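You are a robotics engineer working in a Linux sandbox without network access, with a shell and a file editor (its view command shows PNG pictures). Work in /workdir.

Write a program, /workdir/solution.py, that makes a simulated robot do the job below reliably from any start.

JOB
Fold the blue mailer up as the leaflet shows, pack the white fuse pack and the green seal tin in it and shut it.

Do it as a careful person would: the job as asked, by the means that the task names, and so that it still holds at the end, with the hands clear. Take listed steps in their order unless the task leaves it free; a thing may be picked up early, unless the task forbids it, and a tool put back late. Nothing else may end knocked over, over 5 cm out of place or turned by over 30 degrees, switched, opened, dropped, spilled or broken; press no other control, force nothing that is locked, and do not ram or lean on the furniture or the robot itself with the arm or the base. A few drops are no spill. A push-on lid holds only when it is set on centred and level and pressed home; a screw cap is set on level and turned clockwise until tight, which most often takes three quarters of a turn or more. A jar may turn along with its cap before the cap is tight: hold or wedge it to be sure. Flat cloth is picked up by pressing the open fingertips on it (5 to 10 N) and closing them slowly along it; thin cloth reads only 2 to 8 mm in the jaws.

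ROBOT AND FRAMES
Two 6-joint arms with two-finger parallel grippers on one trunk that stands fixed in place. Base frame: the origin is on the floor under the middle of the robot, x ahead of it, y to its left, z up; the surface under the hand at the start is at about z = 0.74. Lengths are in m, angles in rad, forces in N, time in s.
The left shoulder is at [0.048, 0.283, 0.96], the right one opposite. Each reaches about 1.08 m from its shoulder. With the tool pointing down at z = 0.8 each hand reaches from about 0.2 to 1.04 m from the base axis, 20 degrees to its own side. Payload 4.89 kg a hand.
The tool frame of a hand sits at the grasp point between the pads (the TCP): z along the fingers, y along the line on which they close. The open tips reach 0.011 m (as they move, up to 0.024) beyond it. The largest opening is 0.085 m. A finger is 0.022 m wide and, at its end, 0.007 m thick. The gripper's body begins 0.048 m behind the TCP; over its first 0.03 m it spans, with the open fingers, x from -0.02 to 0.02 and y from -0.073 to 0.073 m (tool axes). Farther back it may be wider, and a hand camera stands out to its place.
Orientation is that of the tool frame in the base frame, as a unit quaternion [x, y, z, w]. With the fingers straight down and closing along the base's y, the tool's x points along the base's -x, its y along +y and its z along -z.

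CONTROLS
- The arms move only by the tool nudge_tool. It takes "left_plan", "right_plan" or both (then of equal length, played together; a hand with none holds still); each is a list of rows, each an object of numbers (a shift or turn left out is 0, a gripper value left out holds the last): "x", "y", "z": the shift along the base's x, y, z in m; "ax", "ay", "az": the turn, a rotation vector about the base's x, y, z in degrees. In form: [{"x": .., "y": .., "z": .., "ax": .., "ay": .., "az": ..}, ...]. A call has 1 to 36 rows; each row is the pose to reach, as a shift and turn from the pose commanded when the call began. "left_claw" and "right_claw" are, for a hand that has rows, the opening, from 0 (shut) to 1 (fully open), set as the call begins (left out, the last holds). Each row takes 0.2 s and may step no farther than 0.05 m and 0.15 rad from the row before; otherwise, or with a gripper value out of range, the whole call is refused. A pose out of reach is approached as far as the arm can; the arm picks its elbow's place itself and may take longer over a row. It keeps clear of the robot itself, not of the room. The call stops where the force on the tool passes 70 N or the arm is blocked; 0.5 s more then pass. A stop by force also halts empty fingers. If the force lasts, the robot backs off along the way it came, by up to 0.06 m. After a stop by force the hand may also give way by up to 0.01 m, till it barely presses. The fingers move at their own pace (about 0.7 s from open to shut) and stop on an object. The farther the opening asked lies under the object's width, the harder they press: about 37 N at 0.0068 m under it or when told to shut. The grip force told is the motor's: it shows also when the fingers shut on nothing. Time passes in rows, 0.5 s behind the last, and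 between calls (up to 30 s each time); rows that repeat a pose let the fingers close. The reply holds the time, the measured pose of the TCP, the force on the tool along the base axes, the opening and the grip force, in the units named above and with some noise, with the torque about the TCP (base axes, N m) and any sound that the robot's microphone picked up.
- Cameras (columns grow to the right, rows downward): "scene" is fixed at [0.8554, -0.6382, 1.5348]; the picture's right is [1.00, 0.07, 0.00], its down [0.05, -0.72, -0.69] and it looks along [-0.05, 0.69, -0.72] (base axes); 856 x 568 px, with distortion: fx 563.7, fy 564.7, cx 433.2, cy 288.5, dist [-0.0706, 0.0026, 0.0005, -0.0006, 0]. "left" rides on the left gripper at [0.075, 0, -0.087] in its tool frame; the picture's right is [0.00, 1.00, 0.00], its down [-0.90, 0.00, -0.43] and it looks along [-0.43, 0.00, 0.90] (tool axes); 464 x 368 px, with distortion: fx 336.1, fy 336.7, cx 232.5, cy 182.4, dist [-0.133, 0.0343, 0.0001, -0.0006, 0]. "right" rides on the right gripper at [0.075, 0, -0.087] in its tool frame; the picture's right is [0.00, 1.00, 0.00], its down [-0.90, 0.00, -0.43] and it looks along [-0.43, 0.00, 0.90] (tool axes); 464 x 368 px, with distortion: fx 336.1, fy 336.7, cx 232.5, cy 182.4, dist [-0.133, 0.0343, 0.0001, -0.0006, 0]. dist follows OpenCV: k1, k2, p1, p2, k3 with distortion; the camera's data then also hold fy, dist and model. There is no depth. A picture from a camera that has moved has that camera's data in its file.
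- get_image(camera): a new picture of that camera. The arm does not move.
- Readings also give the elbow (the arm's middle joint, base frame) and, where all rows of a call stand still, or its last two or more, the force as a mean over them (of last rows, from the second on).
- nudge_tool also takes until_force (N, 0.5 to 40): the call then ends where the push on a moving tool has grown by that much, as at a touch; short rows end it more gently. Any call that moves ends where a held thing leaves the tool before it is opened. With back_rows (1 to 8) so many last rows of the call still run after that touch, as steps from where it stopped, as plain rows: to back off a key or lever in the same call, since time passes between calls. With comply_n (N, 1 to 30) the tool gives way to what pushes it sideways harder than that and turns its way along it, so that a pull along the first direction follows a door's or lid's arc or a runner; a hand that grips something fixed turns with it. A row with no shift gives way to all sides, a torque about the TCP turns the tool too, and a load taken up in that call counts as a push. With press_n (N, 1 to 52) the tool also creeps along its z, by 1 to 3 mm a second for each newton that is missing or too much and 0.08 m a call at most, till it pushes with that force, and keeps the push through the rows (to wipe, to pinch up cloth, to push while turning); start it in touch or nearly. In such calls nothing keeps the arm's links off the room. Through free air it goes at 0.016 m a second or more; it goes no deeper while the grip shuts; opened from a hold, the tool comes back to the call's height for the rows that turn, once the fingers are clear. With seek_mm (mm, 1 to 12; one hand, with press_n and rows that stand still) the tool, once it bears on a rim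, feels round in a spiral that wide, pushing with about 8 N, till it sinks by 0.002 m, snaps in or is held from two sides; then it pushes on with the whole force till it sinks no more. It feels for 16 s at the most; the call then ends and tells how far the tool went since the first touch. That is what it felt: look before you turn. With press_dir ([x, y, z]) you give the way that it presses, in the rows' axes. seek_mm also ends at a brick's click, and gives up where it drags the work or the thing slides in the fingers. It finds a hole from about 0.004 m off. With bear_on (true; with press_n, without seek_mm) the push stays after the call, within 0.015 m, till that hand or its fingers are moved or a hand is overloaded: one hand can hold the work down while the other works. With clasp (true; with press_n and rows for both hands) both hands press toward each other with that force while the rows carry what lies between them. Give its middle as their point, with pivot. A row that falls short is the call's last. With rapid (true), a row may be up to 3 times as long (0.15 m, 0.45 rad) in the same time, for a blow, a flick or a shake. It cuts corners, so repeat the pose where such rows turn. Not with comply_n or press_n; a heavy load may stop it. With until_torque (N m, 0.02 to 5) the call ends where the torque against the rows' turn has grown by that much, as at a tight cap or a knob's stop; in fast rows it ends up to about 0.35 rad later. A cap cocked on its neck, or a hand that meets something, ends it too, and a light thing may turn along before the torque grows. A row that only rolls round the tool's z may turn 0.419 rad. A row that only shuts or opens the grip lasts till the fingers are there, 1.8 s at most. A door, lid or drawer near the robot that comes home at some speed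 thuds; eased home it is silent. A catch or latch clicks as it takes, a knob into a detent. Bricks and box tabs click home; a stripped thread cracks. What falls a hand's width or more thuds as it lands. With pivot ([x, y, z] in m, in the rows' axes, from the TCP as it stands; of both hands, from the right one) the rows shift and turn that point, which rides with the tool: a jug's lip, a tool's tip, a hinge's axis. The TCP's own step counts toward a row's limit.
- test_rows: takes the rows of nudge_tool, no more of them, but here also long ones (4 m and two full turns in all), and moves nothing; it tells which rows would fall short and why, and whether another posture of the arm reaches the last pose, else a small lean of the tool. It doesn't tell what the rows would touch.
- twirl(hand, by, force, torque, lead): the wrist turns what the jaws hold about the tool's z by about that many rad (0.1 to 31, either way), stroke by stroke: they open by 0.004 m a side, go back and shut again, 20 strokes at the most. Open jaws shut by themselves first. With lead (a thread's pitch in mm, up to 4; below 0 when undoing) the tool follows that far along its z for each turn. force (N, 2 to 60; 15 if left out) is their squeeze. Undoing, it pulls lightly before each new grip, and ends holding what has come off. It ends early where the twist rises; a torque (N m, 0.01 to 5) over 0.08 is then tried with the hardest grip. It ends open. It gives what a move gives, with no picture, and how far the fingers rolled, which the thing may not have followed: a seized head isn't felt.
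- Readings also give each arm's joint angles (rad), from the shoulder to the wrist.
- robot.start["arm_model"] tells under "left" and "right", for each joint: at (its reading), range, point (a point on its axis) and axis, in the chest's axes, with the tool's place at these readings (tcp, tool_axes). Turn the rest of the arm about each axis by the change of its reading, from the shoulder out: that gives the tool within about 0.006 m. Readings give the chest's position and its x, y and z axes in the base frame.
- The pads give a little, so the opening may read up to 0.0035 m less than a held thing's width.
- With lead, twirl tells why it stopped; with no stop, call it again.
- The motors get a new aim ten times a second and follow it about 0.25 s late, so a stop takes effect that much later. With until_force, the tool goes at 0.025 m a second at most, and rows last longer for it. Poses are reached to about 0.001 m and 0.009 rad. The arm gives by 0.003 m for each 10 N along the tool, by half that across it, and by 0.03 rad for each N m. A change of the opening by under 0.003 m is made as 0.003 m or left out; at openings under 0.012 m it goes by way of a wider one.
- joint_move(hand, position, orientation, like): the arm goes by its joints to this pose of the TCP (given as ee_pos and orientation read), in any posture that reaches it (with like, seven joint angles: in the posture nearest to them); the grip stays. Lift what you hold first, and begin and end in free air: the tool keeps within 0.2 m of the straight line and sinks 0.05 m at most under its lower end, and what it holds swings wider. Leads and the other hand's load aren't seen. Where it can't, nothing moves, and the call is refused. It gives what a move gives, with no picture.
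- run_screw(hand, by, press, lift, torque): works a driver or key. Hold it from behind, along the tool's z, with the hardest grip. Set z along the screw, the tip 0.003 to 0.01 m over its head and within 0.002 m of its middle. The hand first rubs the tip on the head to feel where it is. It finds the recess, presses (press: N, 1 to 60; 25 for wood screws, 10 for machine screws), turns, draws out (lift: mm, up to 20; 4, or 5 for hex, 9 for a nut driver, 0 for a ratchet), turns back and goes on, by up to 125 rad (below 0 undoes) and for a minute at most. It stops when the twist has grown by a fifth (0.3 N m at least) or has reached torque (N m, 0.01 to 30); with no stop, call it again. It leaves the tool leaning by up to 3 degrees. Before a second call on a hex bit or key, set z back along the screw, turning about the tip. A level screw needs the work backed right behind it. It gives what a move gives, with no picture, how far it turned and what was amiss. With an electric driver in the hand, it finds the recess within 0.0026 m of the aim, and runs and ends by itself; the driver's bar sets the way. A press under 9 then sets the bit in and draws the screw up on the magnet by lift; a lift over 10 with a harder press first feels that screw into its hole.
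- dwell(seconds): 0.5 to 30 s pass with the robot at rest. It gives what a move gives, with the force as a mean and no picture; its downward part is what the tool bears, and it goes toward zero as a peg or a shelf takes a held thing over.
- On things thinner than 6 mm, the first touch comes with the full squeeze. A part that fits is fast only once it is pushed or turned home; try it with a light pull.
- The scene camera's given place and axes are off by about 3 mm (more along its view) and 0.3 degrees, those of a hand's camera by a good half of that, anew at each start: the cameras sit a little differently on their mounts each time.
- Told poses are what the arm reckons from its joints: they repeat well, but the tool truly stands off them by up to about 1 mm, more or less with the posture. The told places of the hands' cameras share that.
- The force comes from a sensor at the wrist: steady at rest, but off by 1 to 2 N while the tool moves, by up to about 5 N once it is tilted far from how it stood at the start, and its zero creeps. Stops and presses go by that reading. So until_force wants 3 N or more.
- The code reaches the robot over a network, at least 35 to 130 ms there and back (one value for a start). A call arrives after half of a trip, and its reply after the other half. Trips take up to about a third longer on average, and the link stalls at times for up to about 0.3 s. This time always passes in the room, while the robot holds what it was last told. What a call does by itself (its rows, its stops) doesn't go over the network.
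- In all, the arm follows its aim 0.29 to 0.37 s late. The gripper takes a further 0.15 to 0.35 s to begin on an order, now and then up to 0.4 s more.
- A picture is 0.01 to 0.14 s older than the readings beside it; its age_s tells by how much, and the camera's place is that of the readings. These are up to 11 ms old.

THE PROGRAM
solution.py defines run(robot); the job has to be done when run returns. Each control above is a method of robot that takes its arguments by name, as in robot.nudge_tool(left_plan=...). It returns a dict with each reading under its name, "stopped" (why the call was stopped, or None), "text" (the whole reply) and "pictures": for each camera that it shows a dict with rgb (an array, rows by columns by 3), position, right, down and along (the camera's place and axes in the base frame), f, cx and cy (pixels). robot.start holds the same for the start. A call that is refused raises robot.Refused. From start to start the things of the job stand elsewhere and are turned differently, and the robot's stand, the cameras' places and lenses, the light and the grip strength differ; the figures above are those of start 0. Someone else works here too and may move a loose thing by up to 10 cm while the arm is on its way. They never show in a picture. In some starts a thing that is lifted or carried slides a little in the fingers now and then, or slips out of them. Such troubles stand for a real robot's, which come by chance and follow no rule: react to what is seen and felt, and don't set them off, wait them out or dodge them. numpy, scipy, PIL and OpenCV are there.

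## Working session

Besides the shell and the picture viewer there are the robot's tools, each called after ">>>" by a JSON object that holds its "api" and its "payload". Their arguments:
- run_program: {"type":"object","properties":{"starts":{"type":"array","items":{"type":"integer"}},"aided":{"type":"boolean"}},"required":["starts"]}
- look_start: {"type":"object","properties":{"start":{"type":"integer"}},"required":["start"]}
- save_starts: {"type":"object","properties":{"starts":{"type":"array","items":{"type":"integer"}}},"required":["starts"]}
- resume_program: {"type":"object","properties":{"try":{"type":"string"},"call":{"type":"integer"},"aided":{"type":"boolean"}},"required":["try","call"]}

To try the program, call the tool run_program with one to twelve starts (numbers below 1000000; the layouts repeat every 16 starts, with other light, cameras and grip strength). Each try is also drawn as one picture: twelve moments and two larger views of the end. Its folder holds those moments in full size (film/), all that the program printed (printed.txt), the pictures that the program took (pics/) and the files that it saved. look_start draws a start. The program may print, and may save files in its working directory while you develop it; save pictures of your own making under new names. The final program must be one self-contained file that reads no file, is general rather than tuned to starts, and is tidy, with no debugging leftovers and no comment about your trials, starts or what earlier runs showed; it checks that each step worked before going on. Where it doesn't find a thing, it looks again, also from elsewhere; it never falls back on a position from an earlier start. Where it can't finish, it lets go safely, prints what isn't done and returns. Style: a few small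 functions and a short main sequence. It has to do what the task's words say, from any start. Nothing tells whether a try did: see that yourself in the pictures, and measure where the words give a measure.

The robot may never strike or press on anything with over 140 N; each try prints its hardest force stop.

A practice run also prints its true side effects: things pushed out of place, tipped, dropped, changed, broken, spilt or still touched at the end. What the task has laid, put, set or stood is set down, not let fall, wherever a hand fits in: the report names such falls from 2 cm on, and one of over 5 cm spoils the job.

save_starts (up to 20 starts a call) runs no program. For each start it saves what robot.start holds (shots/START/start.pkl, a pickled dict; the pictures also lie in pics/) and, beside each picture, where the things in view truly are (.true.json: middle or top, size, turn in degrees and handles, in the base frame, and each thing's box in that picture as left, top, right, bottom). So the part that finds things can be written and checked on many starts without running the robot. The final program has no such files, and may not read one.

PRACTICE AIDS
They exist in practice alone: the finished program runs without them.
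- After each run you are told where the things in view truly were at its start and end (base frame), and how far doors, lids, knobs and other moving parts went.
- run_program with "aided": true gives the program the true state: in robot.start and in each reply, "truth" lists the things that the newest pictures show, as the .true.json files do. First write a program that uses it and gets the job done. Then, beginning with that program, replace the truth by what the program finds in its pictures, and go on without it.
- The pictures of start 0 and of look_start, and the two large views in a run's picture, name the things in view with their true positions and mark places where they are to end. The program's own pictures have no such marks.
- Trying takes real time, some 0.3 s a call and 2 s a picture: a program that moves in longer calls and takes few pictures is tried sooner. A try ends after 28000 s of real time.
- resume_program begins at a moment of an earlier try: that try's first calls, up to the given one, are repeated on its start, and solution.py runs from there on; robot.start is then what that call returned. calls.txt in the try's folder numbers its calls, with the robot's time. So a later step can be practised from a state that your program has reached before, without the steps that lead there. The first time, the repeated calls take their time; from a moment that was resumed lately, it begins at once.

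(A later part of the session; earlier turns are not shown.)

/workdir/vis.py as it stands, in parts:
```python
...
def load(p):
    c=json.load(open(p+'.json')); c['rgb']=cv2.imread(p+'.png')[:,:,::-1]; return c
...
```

>>> {"api": "run_program", "payload": {"starts": [0,1,5,6,9,14], "aided": true}}

```text
start 0: the program crashed; ended at 2 s after 2 calls; force stops 0; side effects: none; picture: runs/032_start0/film.png
truly, at the start (base frame, m): blue mailer middle [0.848, 0.099, 0.741], turned 125.0 degrees; white fuse pack middle [0.86, 0.373, 0.749], turned 157.0 degrees; blue mailer inside top [0.844, 0.097, 0.743], turned 125.0 degrees; green seal tin middle [0.828, -0.282, 0.749], turned -148.0 degrees; blue mailer left lid wing middle [0.762, -0.094, 0.741], turned to 0.0 degrees (shut 90.0, open 0.0); blue mailer tuck flap middle [0.63, -0.051, 0.741], turned to -0.0 degrees (shut 90.0, open 0.0); blue mailer right back ear middle [0.706, 0.148, 0.741], turned to 0.0 degrees (shut 90.0, open 0.0); blue mailer right inner wall middle [0.735, 0.263, 0.741], turned to 0.0 degrees (shut 90.0, open 0.0); blue mailer right lid wing middle [0.637, 0.088, 0.741], turned to 0.0 degrees (shut 90.0, open 0.0); blue mailer right wall top middle [0.754, 0.235, 0.741], turned to 0.0 degrees (shut 90.0, open 0.0); blue mailer right outer wall middle [0.774, 0.206, 0.741], turned to -0.0 degrees (shut 90.0, open 0.0); blue mailer lid middle [0.7, -0.003, 0.741], turned to -0.0 degrees (shut 90.0, open 0.0); blue mailer left back ear middle [0.843, -0.052, 0.741], turned to 0.0 degrees (shut 90.0, open 0.0); blue mailer back wall middle [0.773, 0.047, 0.741], turned to -0.0 degrees (shut 90.0, open 0.0); blue mailer right front ear middle [0.853, 0.249, 0.741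], turned to -0.0 degrees (shut 90.0, open 0.0); blue mailer left inner wall middle [0.961, -0.065, 0.741], turned to 0.0 degrees (shut 90.0, open 0.0)
truly, at the end (base frame, m): blue mailer middle [0.848, 0.099, 0.741], turned 125.0 degrees; white fuse pack middle [0.86, 0.373, 0.749], turned 157.0 degrees; blue mailer inside top [0.844, 0.097, 0.743], turned 125.0 degrees; green seal tin middle [0.828, -0.282, 0.749], turned -148.0 degrees; blue mailer right inner wall middle [0.735, 0.263, 0.741], turned to 0.0 degrees (shut 90.0, open 0.0); blue mailer right wall top middle [0.754, 0.235, 0.741], turned to 0.0 degrees (shut 90.0, open 0.0); blue mailer right outer wall middle [0.774, 0.206, 0.741], turned to -0.0 degrees (shut 90.0, open 0.0); blue mailer right back ear middle [0.706, 0.148, 0.741], turned to 0.0 degrees (shut 90.0, open 0.0); blue mailer right front ear middle [0.853, 0.249, 0.741], turned to -0.0 degrees (shut 90.0, open 0.0); blue mailer right lid wing middle [0.637, 0.088, 0.741], turned to 0.0 degrees (shut 90.0, open 0.0); blue mailer left lid wing middle [0.762, -0.094, 0.741], turned to 0.0 degrees (shut 90.0, open 0.0)
truly, parts that move: blue mailer left lid wing turns from 90 (shut) to 0 (open) degrees: 0 at the start, 0 to 0 on the way, 0 at the end; blue mailer tuck flap turns from 90 (shut) to 0 (open) degrees: -0 at the start, -0 to -0 on the way, -0 at the end; blue mailer right back ear turns from 90 (shut) to 0 (open) degrees: 0 at the start, 0 to 0 on the way, 0 at the end; blue mailer right inner wall turns from 90 (shut) to 0 (open) degrees: 0 at the start, 0 to 0 on the way, 0 at the end; blue mailer right lid wing turns from 90 (shut) to 0 (open) degrees: 0 at the start, 0 to 0 on the way, 0 at the end; blue mailer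 right wall top turns from 90 (shut) to 0 (open) degrees: 0 at the start, 0 to 0 on the way, 0 at the end; blue mailer right outer wall turns from 90 (shut) to 0 (open) degrees: -0 at the start, -0 to -0 on the way, -0 at the end; blue mailer lid turns from 90 (shut) to 0 (open) degrees: -0 at the start, -0 to -0 on the way, -0 at the end
Traceback (most recent call last):
  File "solution.py", line 36, in run
    a.move({h:[at([x,-SIDE[h]*330,350],tool([sin(lean),0,-cos(lean)],[-1,0,0]))] for h in HANDS},widths={h:85 for h in HANDS}); snap(r,tag)
                                                                                                                                ~~~~^^^^^^^
  File "solution.py", line 12, in snap
    D.append(dict(tag=tag,cam=c,pic=o['pictures'][c],truth=t,known=dict(r.T),n=r.n,width=None if c=='scene' else o[c+'_grip_width']))
                                                                                                                 ~^^^^^^^^^^^^^^^^^
KeyError: 'left_grip_width'

start 1: the program crashed; ended at 2 s after 2 calls; force stops 0; side effects: none; picture: runs/032_start1/film.png
truly, at the start (base frame, m): blue mailer middle [0.876, -0.017, 0.741], turned 71.0 degrees; white fuse pack middle [0.774, 0.336, 0.749], turned 82.0 degrees; blue mailer inside top [0.872, -0.016, 0.743], turned 71.0 degrees; green seal tin middle [0.655, -0.207, 0.749], turned 48.0 degrees; blue mailer right lid wing middle [0.74, 0.145, 0.741], turned to 0.0 degrees (shut 90.0, open 0.0); blue mailer left lid wing middle [0.67, -0.065, 0.741], turned to 0.0 degrees (shut 90.0, open 0.0); blue mailer right back ear middle [0.83, 0.126, 0.741], turned to 0.0 degrees (shut 90.0, open 0.0); blue mailer left back ear middle [0.753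, -0.104, 0.741], turned to 0.0 degrees (shut 90.0, open 0.0); blue mailer tuck flap middle [0.625, 0.067, 0.741], turned to -0.0 degrees (shut 90.0, open 0.0); blue mailer left inner wall middle [0.812, -0.206, 0.741], turned to 0.0 degrees (shut 90.0, open 0.0); blue mailer lid middle [0.706, 0.04, 0.741], turned to -0.0 degrees (shut 90.0, open 0.0); blue mailer left wall top middle [0.823, -0.174, 0.741], turned to 0.0 degrees (shut 90.0, open 0.0); blue mailer right inner wall middle [0.939, 0.171, 0.741], turned to 0.0 degrees (shut 90.0, open 0.0); blue mailer left outer wall middle [0.834, -0.141, 0.741], turned to -0.0 degrees (shut 90.0, open 0.0); blue mailer right outer wall middle [0.917, 0.106, 0.741], turned to -0.0 degrees (shut 90.0, open 0.0); blue mailer back wall middle [0.79, 0.011, 0.741], turned to -0.0 degrees (shut 90.0, open 0.0)
truly, at the end (base frame, m): blue mailer middle [0.876, -0.017, 0.741], turned 71.0 degrees; white fuse pack middle [0.774, 0.336, 0.749], turned 82.0 degrees; blue mailer inside top [0.872, -0.016, 0.743], turned 71.0 degrees; green seal tin middle [0.655, -0.207, 0.749], turned 48.0 degrees; blue mailer left inner wall middle [0.812, -0.206, 0.741], turned to 0.0 degrees (shut 90.0, open 0.0); blue mailer right lid wing middle [0.74, 0.145, 0.741], turned to 0.0 degrees (shut 90.0, open 0.0); blue mailer left wall top middle [0.823, -0.174, 0.741], turned to 0.0 degrees (shut 90.0, open 0.0); blue mailer left back ear middle [0.753, -0.104, 0.741], turned to 0.0 degrees (shut 90.0, open 0.0); blue mailer left outer wall middle [0.834, -0.141, 0.741], turned to -0.0 degrees (shut 90.0, open 0.0)
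truly, parts that move: blue mailer right lid wing turns from 90 (shut) to 0 (open) degrees: 0 at the start, 0 to 0 on the way, 0 at the end; blue mailer left lid wing turns from 90 (shut) to 0 (open) degrees: 0 at the start, 0 to 0 on the way, 0 at the end; blue mailer right back ear turns from 90 (shut) to 0 (open) degrees: 0 at the start, 0 to 0 on the way, 0 at the end; blue mailer left back ear turns from 90 (shut) to 0 (open) degrees: 0 at the start, 0 to 0 on the way, 0 at the end; blue mailer tuck flap turns from 90 (shut) to 0 (open) degrees: -0 at the start, -0 to -0 on the way, -0 at the end; blue mailer left inner wall turns from 90 (shut) to 0 (open) degrees: 0 at the start, 0 to 0 on the way, 0 at the end; blue mailer lid turns from 90 (shut) to 0 (open) degrees: -0 at the start, -0 to -0 on the way, -0 at the end; blue mailer left wall top turns from 90 (shut) to 0 (open) degrees: 0 at the start, 0 to 0 on the way, 0 at the end
Traceback (most recent call last):
  File "solution.py", line 36, in run
    a.move({h:[at([x,-SIDE[h]*330,350],tool([sin(lean),0,-cos(lean)],[-1,0,0]))] for h in HANDS},widths={h:85 for h in HANDS}); snap(r,tag)
                                                                                                                                ~~~~^^^^^^^
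  File "solution.py", line 12, in snap
    D.append(dict(tag=tag,cam=c,pic=o['pictures'][c],truth=t,known=dict(r.T),n=r.n,width=None if c=='scene' else o[c+'_grip_width']))
                                                                                                                 ~^^^^^^^^^^^^^^^^^
KeyError: 'left_grip_width'

start 5: the program crashed; ended at 2 s after 2 calls; force stops 0; side effects: none; picture: runs/032_start5/film.png
truly, at the start (base frame, m): blue mailer middle [0.772, -0.091, 0.741], turned -108.0 degrees; white fuse pack middle [0.659, 0.23, 0.749], turned -142.0 degrees; blue mailer inside top [0.776, -0.092, 0.743], turned -108.0 degrees; green seal tin middle [0.697, -0.495, 0.749], turned 142.0 degrees; blue mailer left front ear middle [0.725, 0.052, 0.741], turned to -0.0 degrees (shut 90.0, open 0.0); blue mailer right front ear middle [0.65, -0.179, 0.741], turned to -0.0 degrees (shut 90.0, open 0.0); blue mailer right inner wall middle [0.711, -0.28, 0.741], turned to 0.0 degrees (shut 90.0, open 0.0); blue mailer front wall middle [0.686, -0.063, 0.741], turned to 0.0 degrees (shut 90.0, open 0.0); blue mailer right wall top middle [0.722, -0.248, 0.741], turned to 0.0 degrees (shut 90.0, open 0.0); blue mailer left wall top middle [0.823, 0.066, 0.741], turned to 0.0 degrees (shut 90.0, open 0.0); blue mailer left outer wall middle [0.812, 0.033, 0.741], turned to -0.0 degrees (shut 90.0, open 0.0); blue mailer left inner wall middle [0.833, 0.099, 0.741], turned to 0.0 degrees (shut 90.0, open 0.0); blue mailer right outer wall middle [0.732, -0.215, 0.741], turned to -0.0 degrees (shut 90.0, open 0.0); blue mailer right back ear middle [0.82, -0.234, 0.741], turned to 0.0 degrees (shut 90.0, open 0.0); blue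 mailer left back ear middle [0.894, -0.003, 0.741], turned to 0.0 degrees (shut 90.0, open 0.0); blue mailer back wall middle [0.858, -0.119, 0.741], turned to -0.0 degrees (shut 90.0, open 0.0)
truly, at the end (base frame, m): blue mailer middle [0.772, -0.091, 0.741], turned -108.0 degrees; white fuse pack middle [0.659, 0.23, 0.749], turned -142.0 degrees; blue mailer inside top [0.776, -0.092, 0.743], turned -108.0 degrees; green seal tin middle [0.697, -0.495, 0.749], turned 142.0 degrees; blue mailer right inner wall middle [0.711, -0.28, 0.741], turned to 0.0 degrees (shut 90.0, open 0.0); blue mailer right wall top middle [0.722, -0.248, 0.741], turned to 0.0 degrees (shut 90.0, open 0.0); blue mailer right outer wall middle [0.732, -0.215, 0.741], turned to -0.0 degrees (shut 90.0, open 0.0); blue mailer right front ear middle [0.65, -0.179, 0.741], turned to -0.0 degrees (shut 90.0, open 0.0); blue mailer right back ear middle [0.82, -0.234, 0.741], turned to 0.0 degrees (shut 90.0, open 0.0); blue mailer right lid wing middle [0.91, -0.251, 0.741], turned to 0.0 degrees (shut 90.0, open 0.0)
truly, parts that move: blue mailer left front ear turns from 90 (shut) to 0 (open) degrees: -0 at the start, -0 to -0 on the way, -0 at the end; blue mailer right front ear turns from 90 (shut) to 0 (open) degrees: -0 at the start, -0 to -0 on the way, -0 at the end; blue mailer right inner wall turns from 90 (shut) to 0 (open) degrees: 0 at the start, 0 to 0 on the way, 0 at the end; blue mailer front wall turns from 90 (shut) to 0 (open) degrees: 0 at the start, 0 to 0 on the way, 0 at the end; blue mailer right wall top turns from 90 (shut) to 0 (open) degrees: 0 at the start, 0 to 0 on the way, 0 at the end; blue mailer left wall top turns from 90 (shut) to 0 (open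) degrees: 0 at the start, 0 to 0 on the way, 0 at the end; blue mailer left outer wall turns from 90 (shut) to 0 (open) degrees: -0 at the start, -0 to -0 on the way, -0 at the end; blue mailer left inner wall turns from 90 (shut) to 0 (open) degrees: 0 at the start, 0 to 0 on the way, 0 at the end
Traceback (most recent call last):
  File "solution.py", line 36, in run
    a.move({h:[at([x,-SIDE[h]*330,350],tool([sin(lean),0,-cos(lean)],[-1,0,0]))] for h in HANDS},widths={h:85 for h in HANDS}); snap(r,tag)
                                                                                                                                ~~~~^^^^^^^
  File "solution.py", line 12, in snap
    D.append(dict(tag=tag,cam=c,pic=o['pictures'][c],truth=t,known=dict(r.T),n=r.n,width=None if c=='scene' else o[c+'_grip_width']))
                                                                                                                 ~^^^^^^^^^^^^^^^^^
KeyError: 'left_grip_width'

start 6: the program crashed; ended at 3 s after 2 calls; force stops 0; side effects: none; picture: runs/032_start6/film.png
truly, at the start (base frame, m): blue mailer middle [0.814, -0.127, 0.741], turned 140.0 degrees; white fuse pack middle [0.825, 0.283, 0.749], turned 8.0 degrees; blue mailer inside top [0.811, -0.13, 0.743], turned 140.0 degrees; green seal tin middle [0.652, -0.491, 0.749], turned 42.0 degrees; blue mailer tuck flap middle [0.643, -0.329, 0.741], turned to -0.0 degrees (shut 90.0, open 0.0); blue mailer left lid wing middle [0.782, -0.336, 0.741], turned to 0.0 degrees (shut 90.0, open 0.0); blue mailer right inner wall middle [0.661, 0.002, 0.741], turned to 0.0 degrees (shut 90.0, open 0.0); blue mailer lid middle [0.698, -0.264, 0.741], turned to -0.0 degrees (shut 90.0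, open 0.0); blue mailer right wall top middle [0.688, -0.02, 0.741], turned to 0.0 degrees (shut 90.0, open 0.0); blue mailer right front ear middle [0.778, 0.02, 0.741], turned to -0.0 degrees (shut 90.0, open 0.0); blue mailer right outer wall middle [0.714, -0.043, 0.741], turned to -0.0 degrees (shut 90.0, open 0.0); blue mailer left back ear middle [0.849, -0.273, 0.741], turned to 0.0 degrees (shut 90.0, open 0.0); blue mailer back wall middle [0.755, -0.196, 0.741], turned to -0.0 degrees (shut 90.0, open 0.0); blue mailer right lid wing middle [0.613, -0.193, 0.741], turned to 0.0 degrees (shut 90.0, open 0.0); blue mailer right back ear middle [0.663, -0.117, 0.741], turned to 0.0 degrees (shut 90.0, open 0.0); blue mailer left outer wall middle [0.913, -0.21, 0.741], turned to -0.0 degrees (shut 90.0, open 0.0)
truly, at the end (base frame, m): blue mailer middle [0.814, -0.127, 0.741], turned 140.0 degrees; white fuse pack middle [0.825, 0.283, 0.749], turned 8.0 degrees; blue mailer inside top [0.811, -0.13, 0.743], turned 140.0 degrees; green seal tin middle [0.652, -0.491, 0.749], turned 42.0 degrees; blue mailer tuck flap middle [0.643, -0.329, 0.741], turned to -0.0 degrees (shut 90.0, open 0.0); blue mailer lid middle [0.698, -0.264, 0.741], turned to -0.0 degrees (shut 90.0, open 0.0); blue mailer left lid wing middle [0.782, -0.336, 0.741], turned to 0.0 degrees (shut 90.0, open 0.0); blue mailer right lid wing middle [0.613, -0.193, 0.741], turned to 0.0 degrees (shut 90.0, open 0.0); blue mailer back wall middle [0.755, -0.196, 0.741], turned to -0.0 degrees (shut 90.0, open 0.0); blue mailer left back ear middle [0.849, -0.273, 0.741], turned to 0.0 degrees (shut 90.0, open 0.0); blue mailer right back ear middle [0.663, -0.117, 0.741], turned to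 0.0 degrees (shut 90.0, open 0.0)
truly, parts that move: blue mailer tuck flap turns from 90 (shut) to 0 (open) degrees: -0 at the start, -0 to -0 on the way, -0 at the end; blue mailer left lid wing turns from 90 (shut) to 0 (open) degrees: 0 at the start, 0 to 0 on the way, 0 at the end; blue mailer right inner wall turns from 90 (shut) to 0 (open) degrees: 0 at the start, 0 to 0 on the way, 0 at the end; blue mailer lid turns from 90 (shut) to 0 (open) degrees: -0 at the start, -0 to -0 on the way, -0 at the end; blue mailer right wall top turns from 90 (shut) to 0 (open) degrees: 0 at the start, 0 to 0 on the way, 0 at the end; blue mailer right front ear turns from 90 (shut) to 0 (open) degrees: -0 at the start, -0 to -0 on the way, -0 at the end; blue mailer right outer wall turns from 90 (shut) to 0 (open) degrees: -0 at the start, -0 to -0 on the way, -0 at the end; blue mailer left back ear turns from 90 (shut) to 0 (open) degrees: 0 at the start, 0 to 0 on the way, 0 at the end
Traceback (most recent call last):
  File "solution.py", line 36, in run
    a.move({h:[at([x,-SIDE[h]*330,350],tool([sin(lean),0,-cos(lean)],[-1,0,0]))] for h in HANDS},widths={h:85 for h in HANDS}); snap(r,tag)
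                                                                                                                                ~~~~^^^^^^^
  File "solution.py", line 12, in snap
    D.append(dict(tag=tag,cam=c,pic=o['pictures'][c],truth=t,known=dict(r.T),n=r.n,width=None if c=='scene' else o[c+'_grip_width']))
                                                                                                                 ~^^^^^^^^^^^^^^^^^
KeyError: 'left_grip_width'

start 9: the program crashed; ended at 2 s after 2 calls; force stops 0; side effects: none; picture: runs/032_start9/film.png
truly, at the start (base frame, m): blue mailer middle [0.868, -0.032, 0.741], turned 127.0 degrees; white fuse pack middle [0.705, 0.282, 0.749], turned 61.0 degrees; blue mailer inside top [0.865, -0.035, 0.743], turned 127.0 degrees; green seal tin middle [0.825, -0.389, 0.749], turned 158.0 degrees; blue mailer tuck flap middle [0.658, -0.193, 0.741], turned to -0.0 degrees (shut 90.0, open 0.0); blue mailer left lid wing middle [0.792, -0.229, 0.741], turned to 0.0 degrees (shut 90.0, open 0.0); blue mailer lid middle [0.726, -0.141, 0.741], turned to -0.0 degrees (shut 90.0, open 0.0); blue mailer right inner wall middle [0.748, 0.126, 0.741], turned to 0.0 degrees (shut 90.0, open 0.0); blue mailer right back ear middle [0.724, 0.01, 0.741], turned to 0.0 degrees (shut 90.0, open 0.0); blue mailer right lid wing middle [0.658, -0.054, 0.741], turned to 0.0 degrees (shut 90.0, open 0.0); blue mailer right wall top middle [0.768, 0.099, 0.741], turned to 0.0 degrees (shut 90.0, open 0.0); blue mailer right outer wall middle [0.79, 0.071, 0.741], turned to -0.0 degrees (shut 90.0, open 0.0); blue mailer left back ear middle [0.871, -0.183, 0.741], turned to 0.0 degrees (shut 90.0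, open 0.0); blue mailer back wall middle [0.796, -0.087, 0.741], turned to -0.0 degrees (shut 90.0, open 0.0); blue mailer right front ear middle [0.866, 0.118, 0.741], turned to -0.0 degrees (shut 90.0, open 0.0); blue mailer left outer wall middle [0.947, -0.136, 0.741], turned to -0.0 degrees (shut 90.0, open 0.0)
truly, at the end (base frame, m): blue mailer middle [0.868, -0.032, 0.741], turned 127.0 degrees; white fuse pack middle [0.705, 0.282, 0.749], turned 61.0 degrees; blue mailer inside top [0.865, -0.035, 0.743], turned 127.0 degrees; green seal tin middle [0.825, -0.389, 0.749], turned 158.0 degrees; blue mailer tuck flap middle [0.658, -0.193, 0.741], turned to -0.0 degrees (shut 90.0, open 0.0); blue mailer left lid wing middle [0.792, -0.229, 0.741], turned to 0.0 degrees (shut 90.0, open 0.0); blue mailer lid middle [0.726, -0.141, 0.741], turned to -0.0 degrees (shut 90.0, open 0.0); blue mailer right inner wall middle [0.748, 0.126, 0.741], turned to 0.0 degrees (shut 90.0, open 0.0); blue mailer left back ear middle [0.871, -0.183, 0.741], turned to 0.0 degrees (shut 90.0, open 0.0); blue mailer right wall top middle [0.768, 0.099, 0.741], turned to 0.0 degrees (shut 90.0, open 0.0)
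truly, parts that move: blue mailer tuck flap turns from 90 (shut) to 0 (open) degrees: -0 at the start, -0 to -0 on the way, -0 at the end; blue mailer left lid wing turns from 90 (shut) to 0 (open) degrees: 0 at the start, 0 to 0 on the way, 0 at the end; blue mailer lid turns from 90 (shut) to 0 (open) degrees: -0 at the start, -0 to -0 on the way, -0 at the end; blue mailer right inner wall turns from 90 (shut) to 0 (open) degrees: 0 at the start, 0 to 0 on the way, 0 at the end; blue mailer right back ear turns from 90 (shut) to 0 (open) degrees: 0 at the start, 0 to 0 on the way, 0 at the end; blue mailer right lid wing turns from 90 (shut) to 0 (open) degrees: 0 at the start, 0 to 0 on the way, 0 at the end; blue mailer right wall top turns from 90 (shut) to 0 (open) degrees: 0 at the start, 0 to 0 on the way, 0 at the end; blue mailer right outer wall turns from 90 (shut) to 0 (open) degrees: -0 at the start, -0 to -0 on the way, -0 at the end
Traceback (most recent call last):
  File "solution.py", line 36, in run
    a.move({h:[at([x,-SIDE[h]*330,350],tool([sin(lean),0,-cos(lean)],[-1,0,0]))] for h in HANDS},widths={h:85 for h in HANDS}); snap(r,tag)
                                                                                                                                ~~~~^^^^^^^
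  File "solution.py", line 12, in snap
    D.append(dict(tag=tag,cam=c,pic=o['pictures'][c],truth=t,known=dict(r.T),n=r.n,width=None if c=='scene' else o[c+'_grip_width']))
                                                                                                                 ~^^^^^^^^^^^^^^^^^
KeyError: 'left_grip_width'

start 14: the program crashed; ended at 3 s after 2 calls; force stops 0; side effects: none; picture: runs/032_start14/film.png
truly, at the start (base frame, m): blue mailer middle [0.791, -0.071, 0.741], turned 27.0 degrees; white fuse pack middle [0.986, 0.371, 0.749], turned -4.0 degrees; blue mailer inside top [0.789, -0.068, 0.743], turned 27.0 degrees; green seal tin middle [0.72, -0.294, 0.749], turned 106.0 degrees; blue mailer left front ear middle [0.724, -0.206, 0.741], turned to -0.0 degrees (shut 90.0, open 0.0); blue mailer left inner wall middle [0.614, -0.163, 0.741], turned to 0.0 degrees (shut 90.0, open 0.0); blue mailer left wall top middle [0.644, -0.147, 0.741], turned to -0.0 degrees (shut 90.0, open 0.0); blue mailer left outer wall middle [0.675, -0.131, 0.741], turned to -0.0 degrees (shut 90.0, open 0.0); blue mailer front wall middle [0.832, -0.152, 0.741], turned to 0.0 degrees (shut 90.0, open 0.0); blue mailer left back ear middle [0.642, -0.048, 0.741], turned to 0.0 degrees (shut 90.0, open 0.0); blue mailer back wall middle [0.749, 0.009, 0.741], turned to -0.0 degrees (shut 90.0, open 0.0); blue mailer right front ear middle [0.939, -0.095, 0.741], turned to -0.0 degrees (shut 90.0, open 0.0)
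truly, at the end (base frame, m): blue mailer middle [0.791, -0.071, 0.741], turned 27.0 degrees; white fuse pack middle [0.986, 0.371, 0.749], turned -4.0 degrees; blue mailer inside top [0.789, -0.068, 0.743], turned 27.0 degrees; green seal tin middle [0.72, -0.294, 0.749], turned 106.0 degrees; blue mailer left front ear middle [0.724, -0.206, 0.741], turned to -0.0 degrees (shut 90.0, open 0.0); blue mailer tuck flap middle [0.669, 0.164, 0.741], turned to -0.0 degrees (shut 90.0, open 0.0); blue mailer left inner wall middle [0.614, -0.163, 0.741], turned to 0.0 degrees (shut 90.0, open 0.0); blue mailer left wall top middle [0.644, -0.147, 0.741], turned to -0.0 degrees (shut 90.0, open 0.0); blue mailer left outer wall middle [0.675, -0.131, 0.741], turned to -0.0 degrees (shut 90.0, open 0.0); blue mailer right lid wing middle [0.806, 0.139, 0.741], turned to 0.0 degrees (shut 90.0, open 0.0); blue mailer front wall middle [0.832, -0.152, 0.741], turned to 0.0 degrees (shut 90.0, open 0.0); blue mailer lid middle [0.708, 0.088, 0.741], turned to -0.0 degrees (shut 90.0, open 0.0)
truly, parts that move: blue mailer left front ear turns from 90 (shut) to 0 (open) degrees: -0 at the start, -0 to -0 on the way, -0 at the end; blue mailer left inner wall turns from 90 (shut) to 0 (open) degrees: 0 at the start, 0 to 0 on the way, 0 at the end; blue mailer left wall top turns from 90 (shut) to 0 (open) degrees: -0 at the start, -0 to -0 on the way, -0 at the end; blue mailer left outer wall turns from 90 (shut) to 0 (open) degrees: -0 at the start, -0 to -0 on the way, -0 at the end; blue mailer front wall turns from 90 (shut) to 0 (open) degrees: 0 at the start, 0 to 0 on the way, 0 at the end; blue mailer left back ear turns from 90 (shut) to 0 (open) degrees: 0 at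 the start, 0 to 0 on the way, 0 at the end; blue mailer back wall turns from 90 (shut) to 0 (open) degrees: -0 at the start, -0 to -0 on the way, -0 at the end; blue mailer right front ear turns from 90 (shut) to 0 (open) degrees: -0 at the start, -0 to -0 on the way, -0 at the end
Traceback (most recent call last):
  File "solution.py", line 36, in run
    a.move({h:[at([x,-SIDE[h]*330,350],tool([sin(lean),0,-cos(lean)],[-1,0,0]))] for h in HANDS},widths={h:85 for h in HANDS}); snap(r,tag)
                                                                                                                                ~~~~^^^^^^^
  File "solution.py", line 12, in snap
    D.append(dict(tag=tag,cam=c,pic=o['pictures'][c],truth=t,known=dict(r.T),n=r.n,width=None if c=='scene' else o[c+'_grip_width']))
                                                                                                                 ~^^^^^^^^^^^^^^^^^
KeyError: 'left_grip_width'
```

```bash
cd /workdir; sed -i "s/,width=None if c=='scene' else o\[c+'_grip_width'\]/,width=r.a.width(c)/" solution.py
cat > stub.py <<'E'
"""Ideal kinematic stub, only to catch typos."""
import pickle,json,numpy as np,os,sys
from scipy.spatial.transform import Rotation as Rot
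class Stub:
    class Refused(Exception): pass
    def __init__(s):
        s.start=pickle.load(open('/workdir/shots/13/start.pkl','rb')); s.T=json.load(open('/workdir/shots/13/pics/000_scene.true.json'))['things']; s.start['truth']=s.T; s.st=dict(s.start); s.n=0
    def nudge_tool(s,**k):
        s.st=dict(s.st,stopped=None)
        for h in ('left','right'):
            if h+'_plan' in k:
                r=k[h+'_plan'][-1]; s.st[h+'_ee_pos']=np.array(s.st[h+'_ee_pos'])+[r[a] for a in 'xyz']
                s.st[h+'_orientation']=(Rot.from_rotvec([r['a'+a] for a in 'xyz'],degrees=True)*Rot.from_quat(s.st[h+'_orientation'])).as_quat()
            if h+'_claw' in k: assert 0<=k[h+'_claw']<=1,k[h+'_claw']
        return s.st
    def dwell(s,seconds): return s.st
    def get_image(s,camera): return dict(pictures={camera:s.start['pictures'][camera]},truth=s.T,text='')
if __name__=='__main__':
    import runpy; os.makedirs('/tmp/w',exist_ok=True); os.chdir('/tmp/w'); runpy.run_path('/workdir/solution.py')['run'](Stub())
E
python3 stub.py | tail -5
```

```text
[308.4   0.1   9. ] -176.0
# 365 packed  (750.0, -7.0, -93.0)
# 379 wingR  (750.0, -7.0, -93.0)
# 393 wingL  (750.0, -7.0, -93.0)
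# 425 shut  (750.0, -7.0, -93.0)
```

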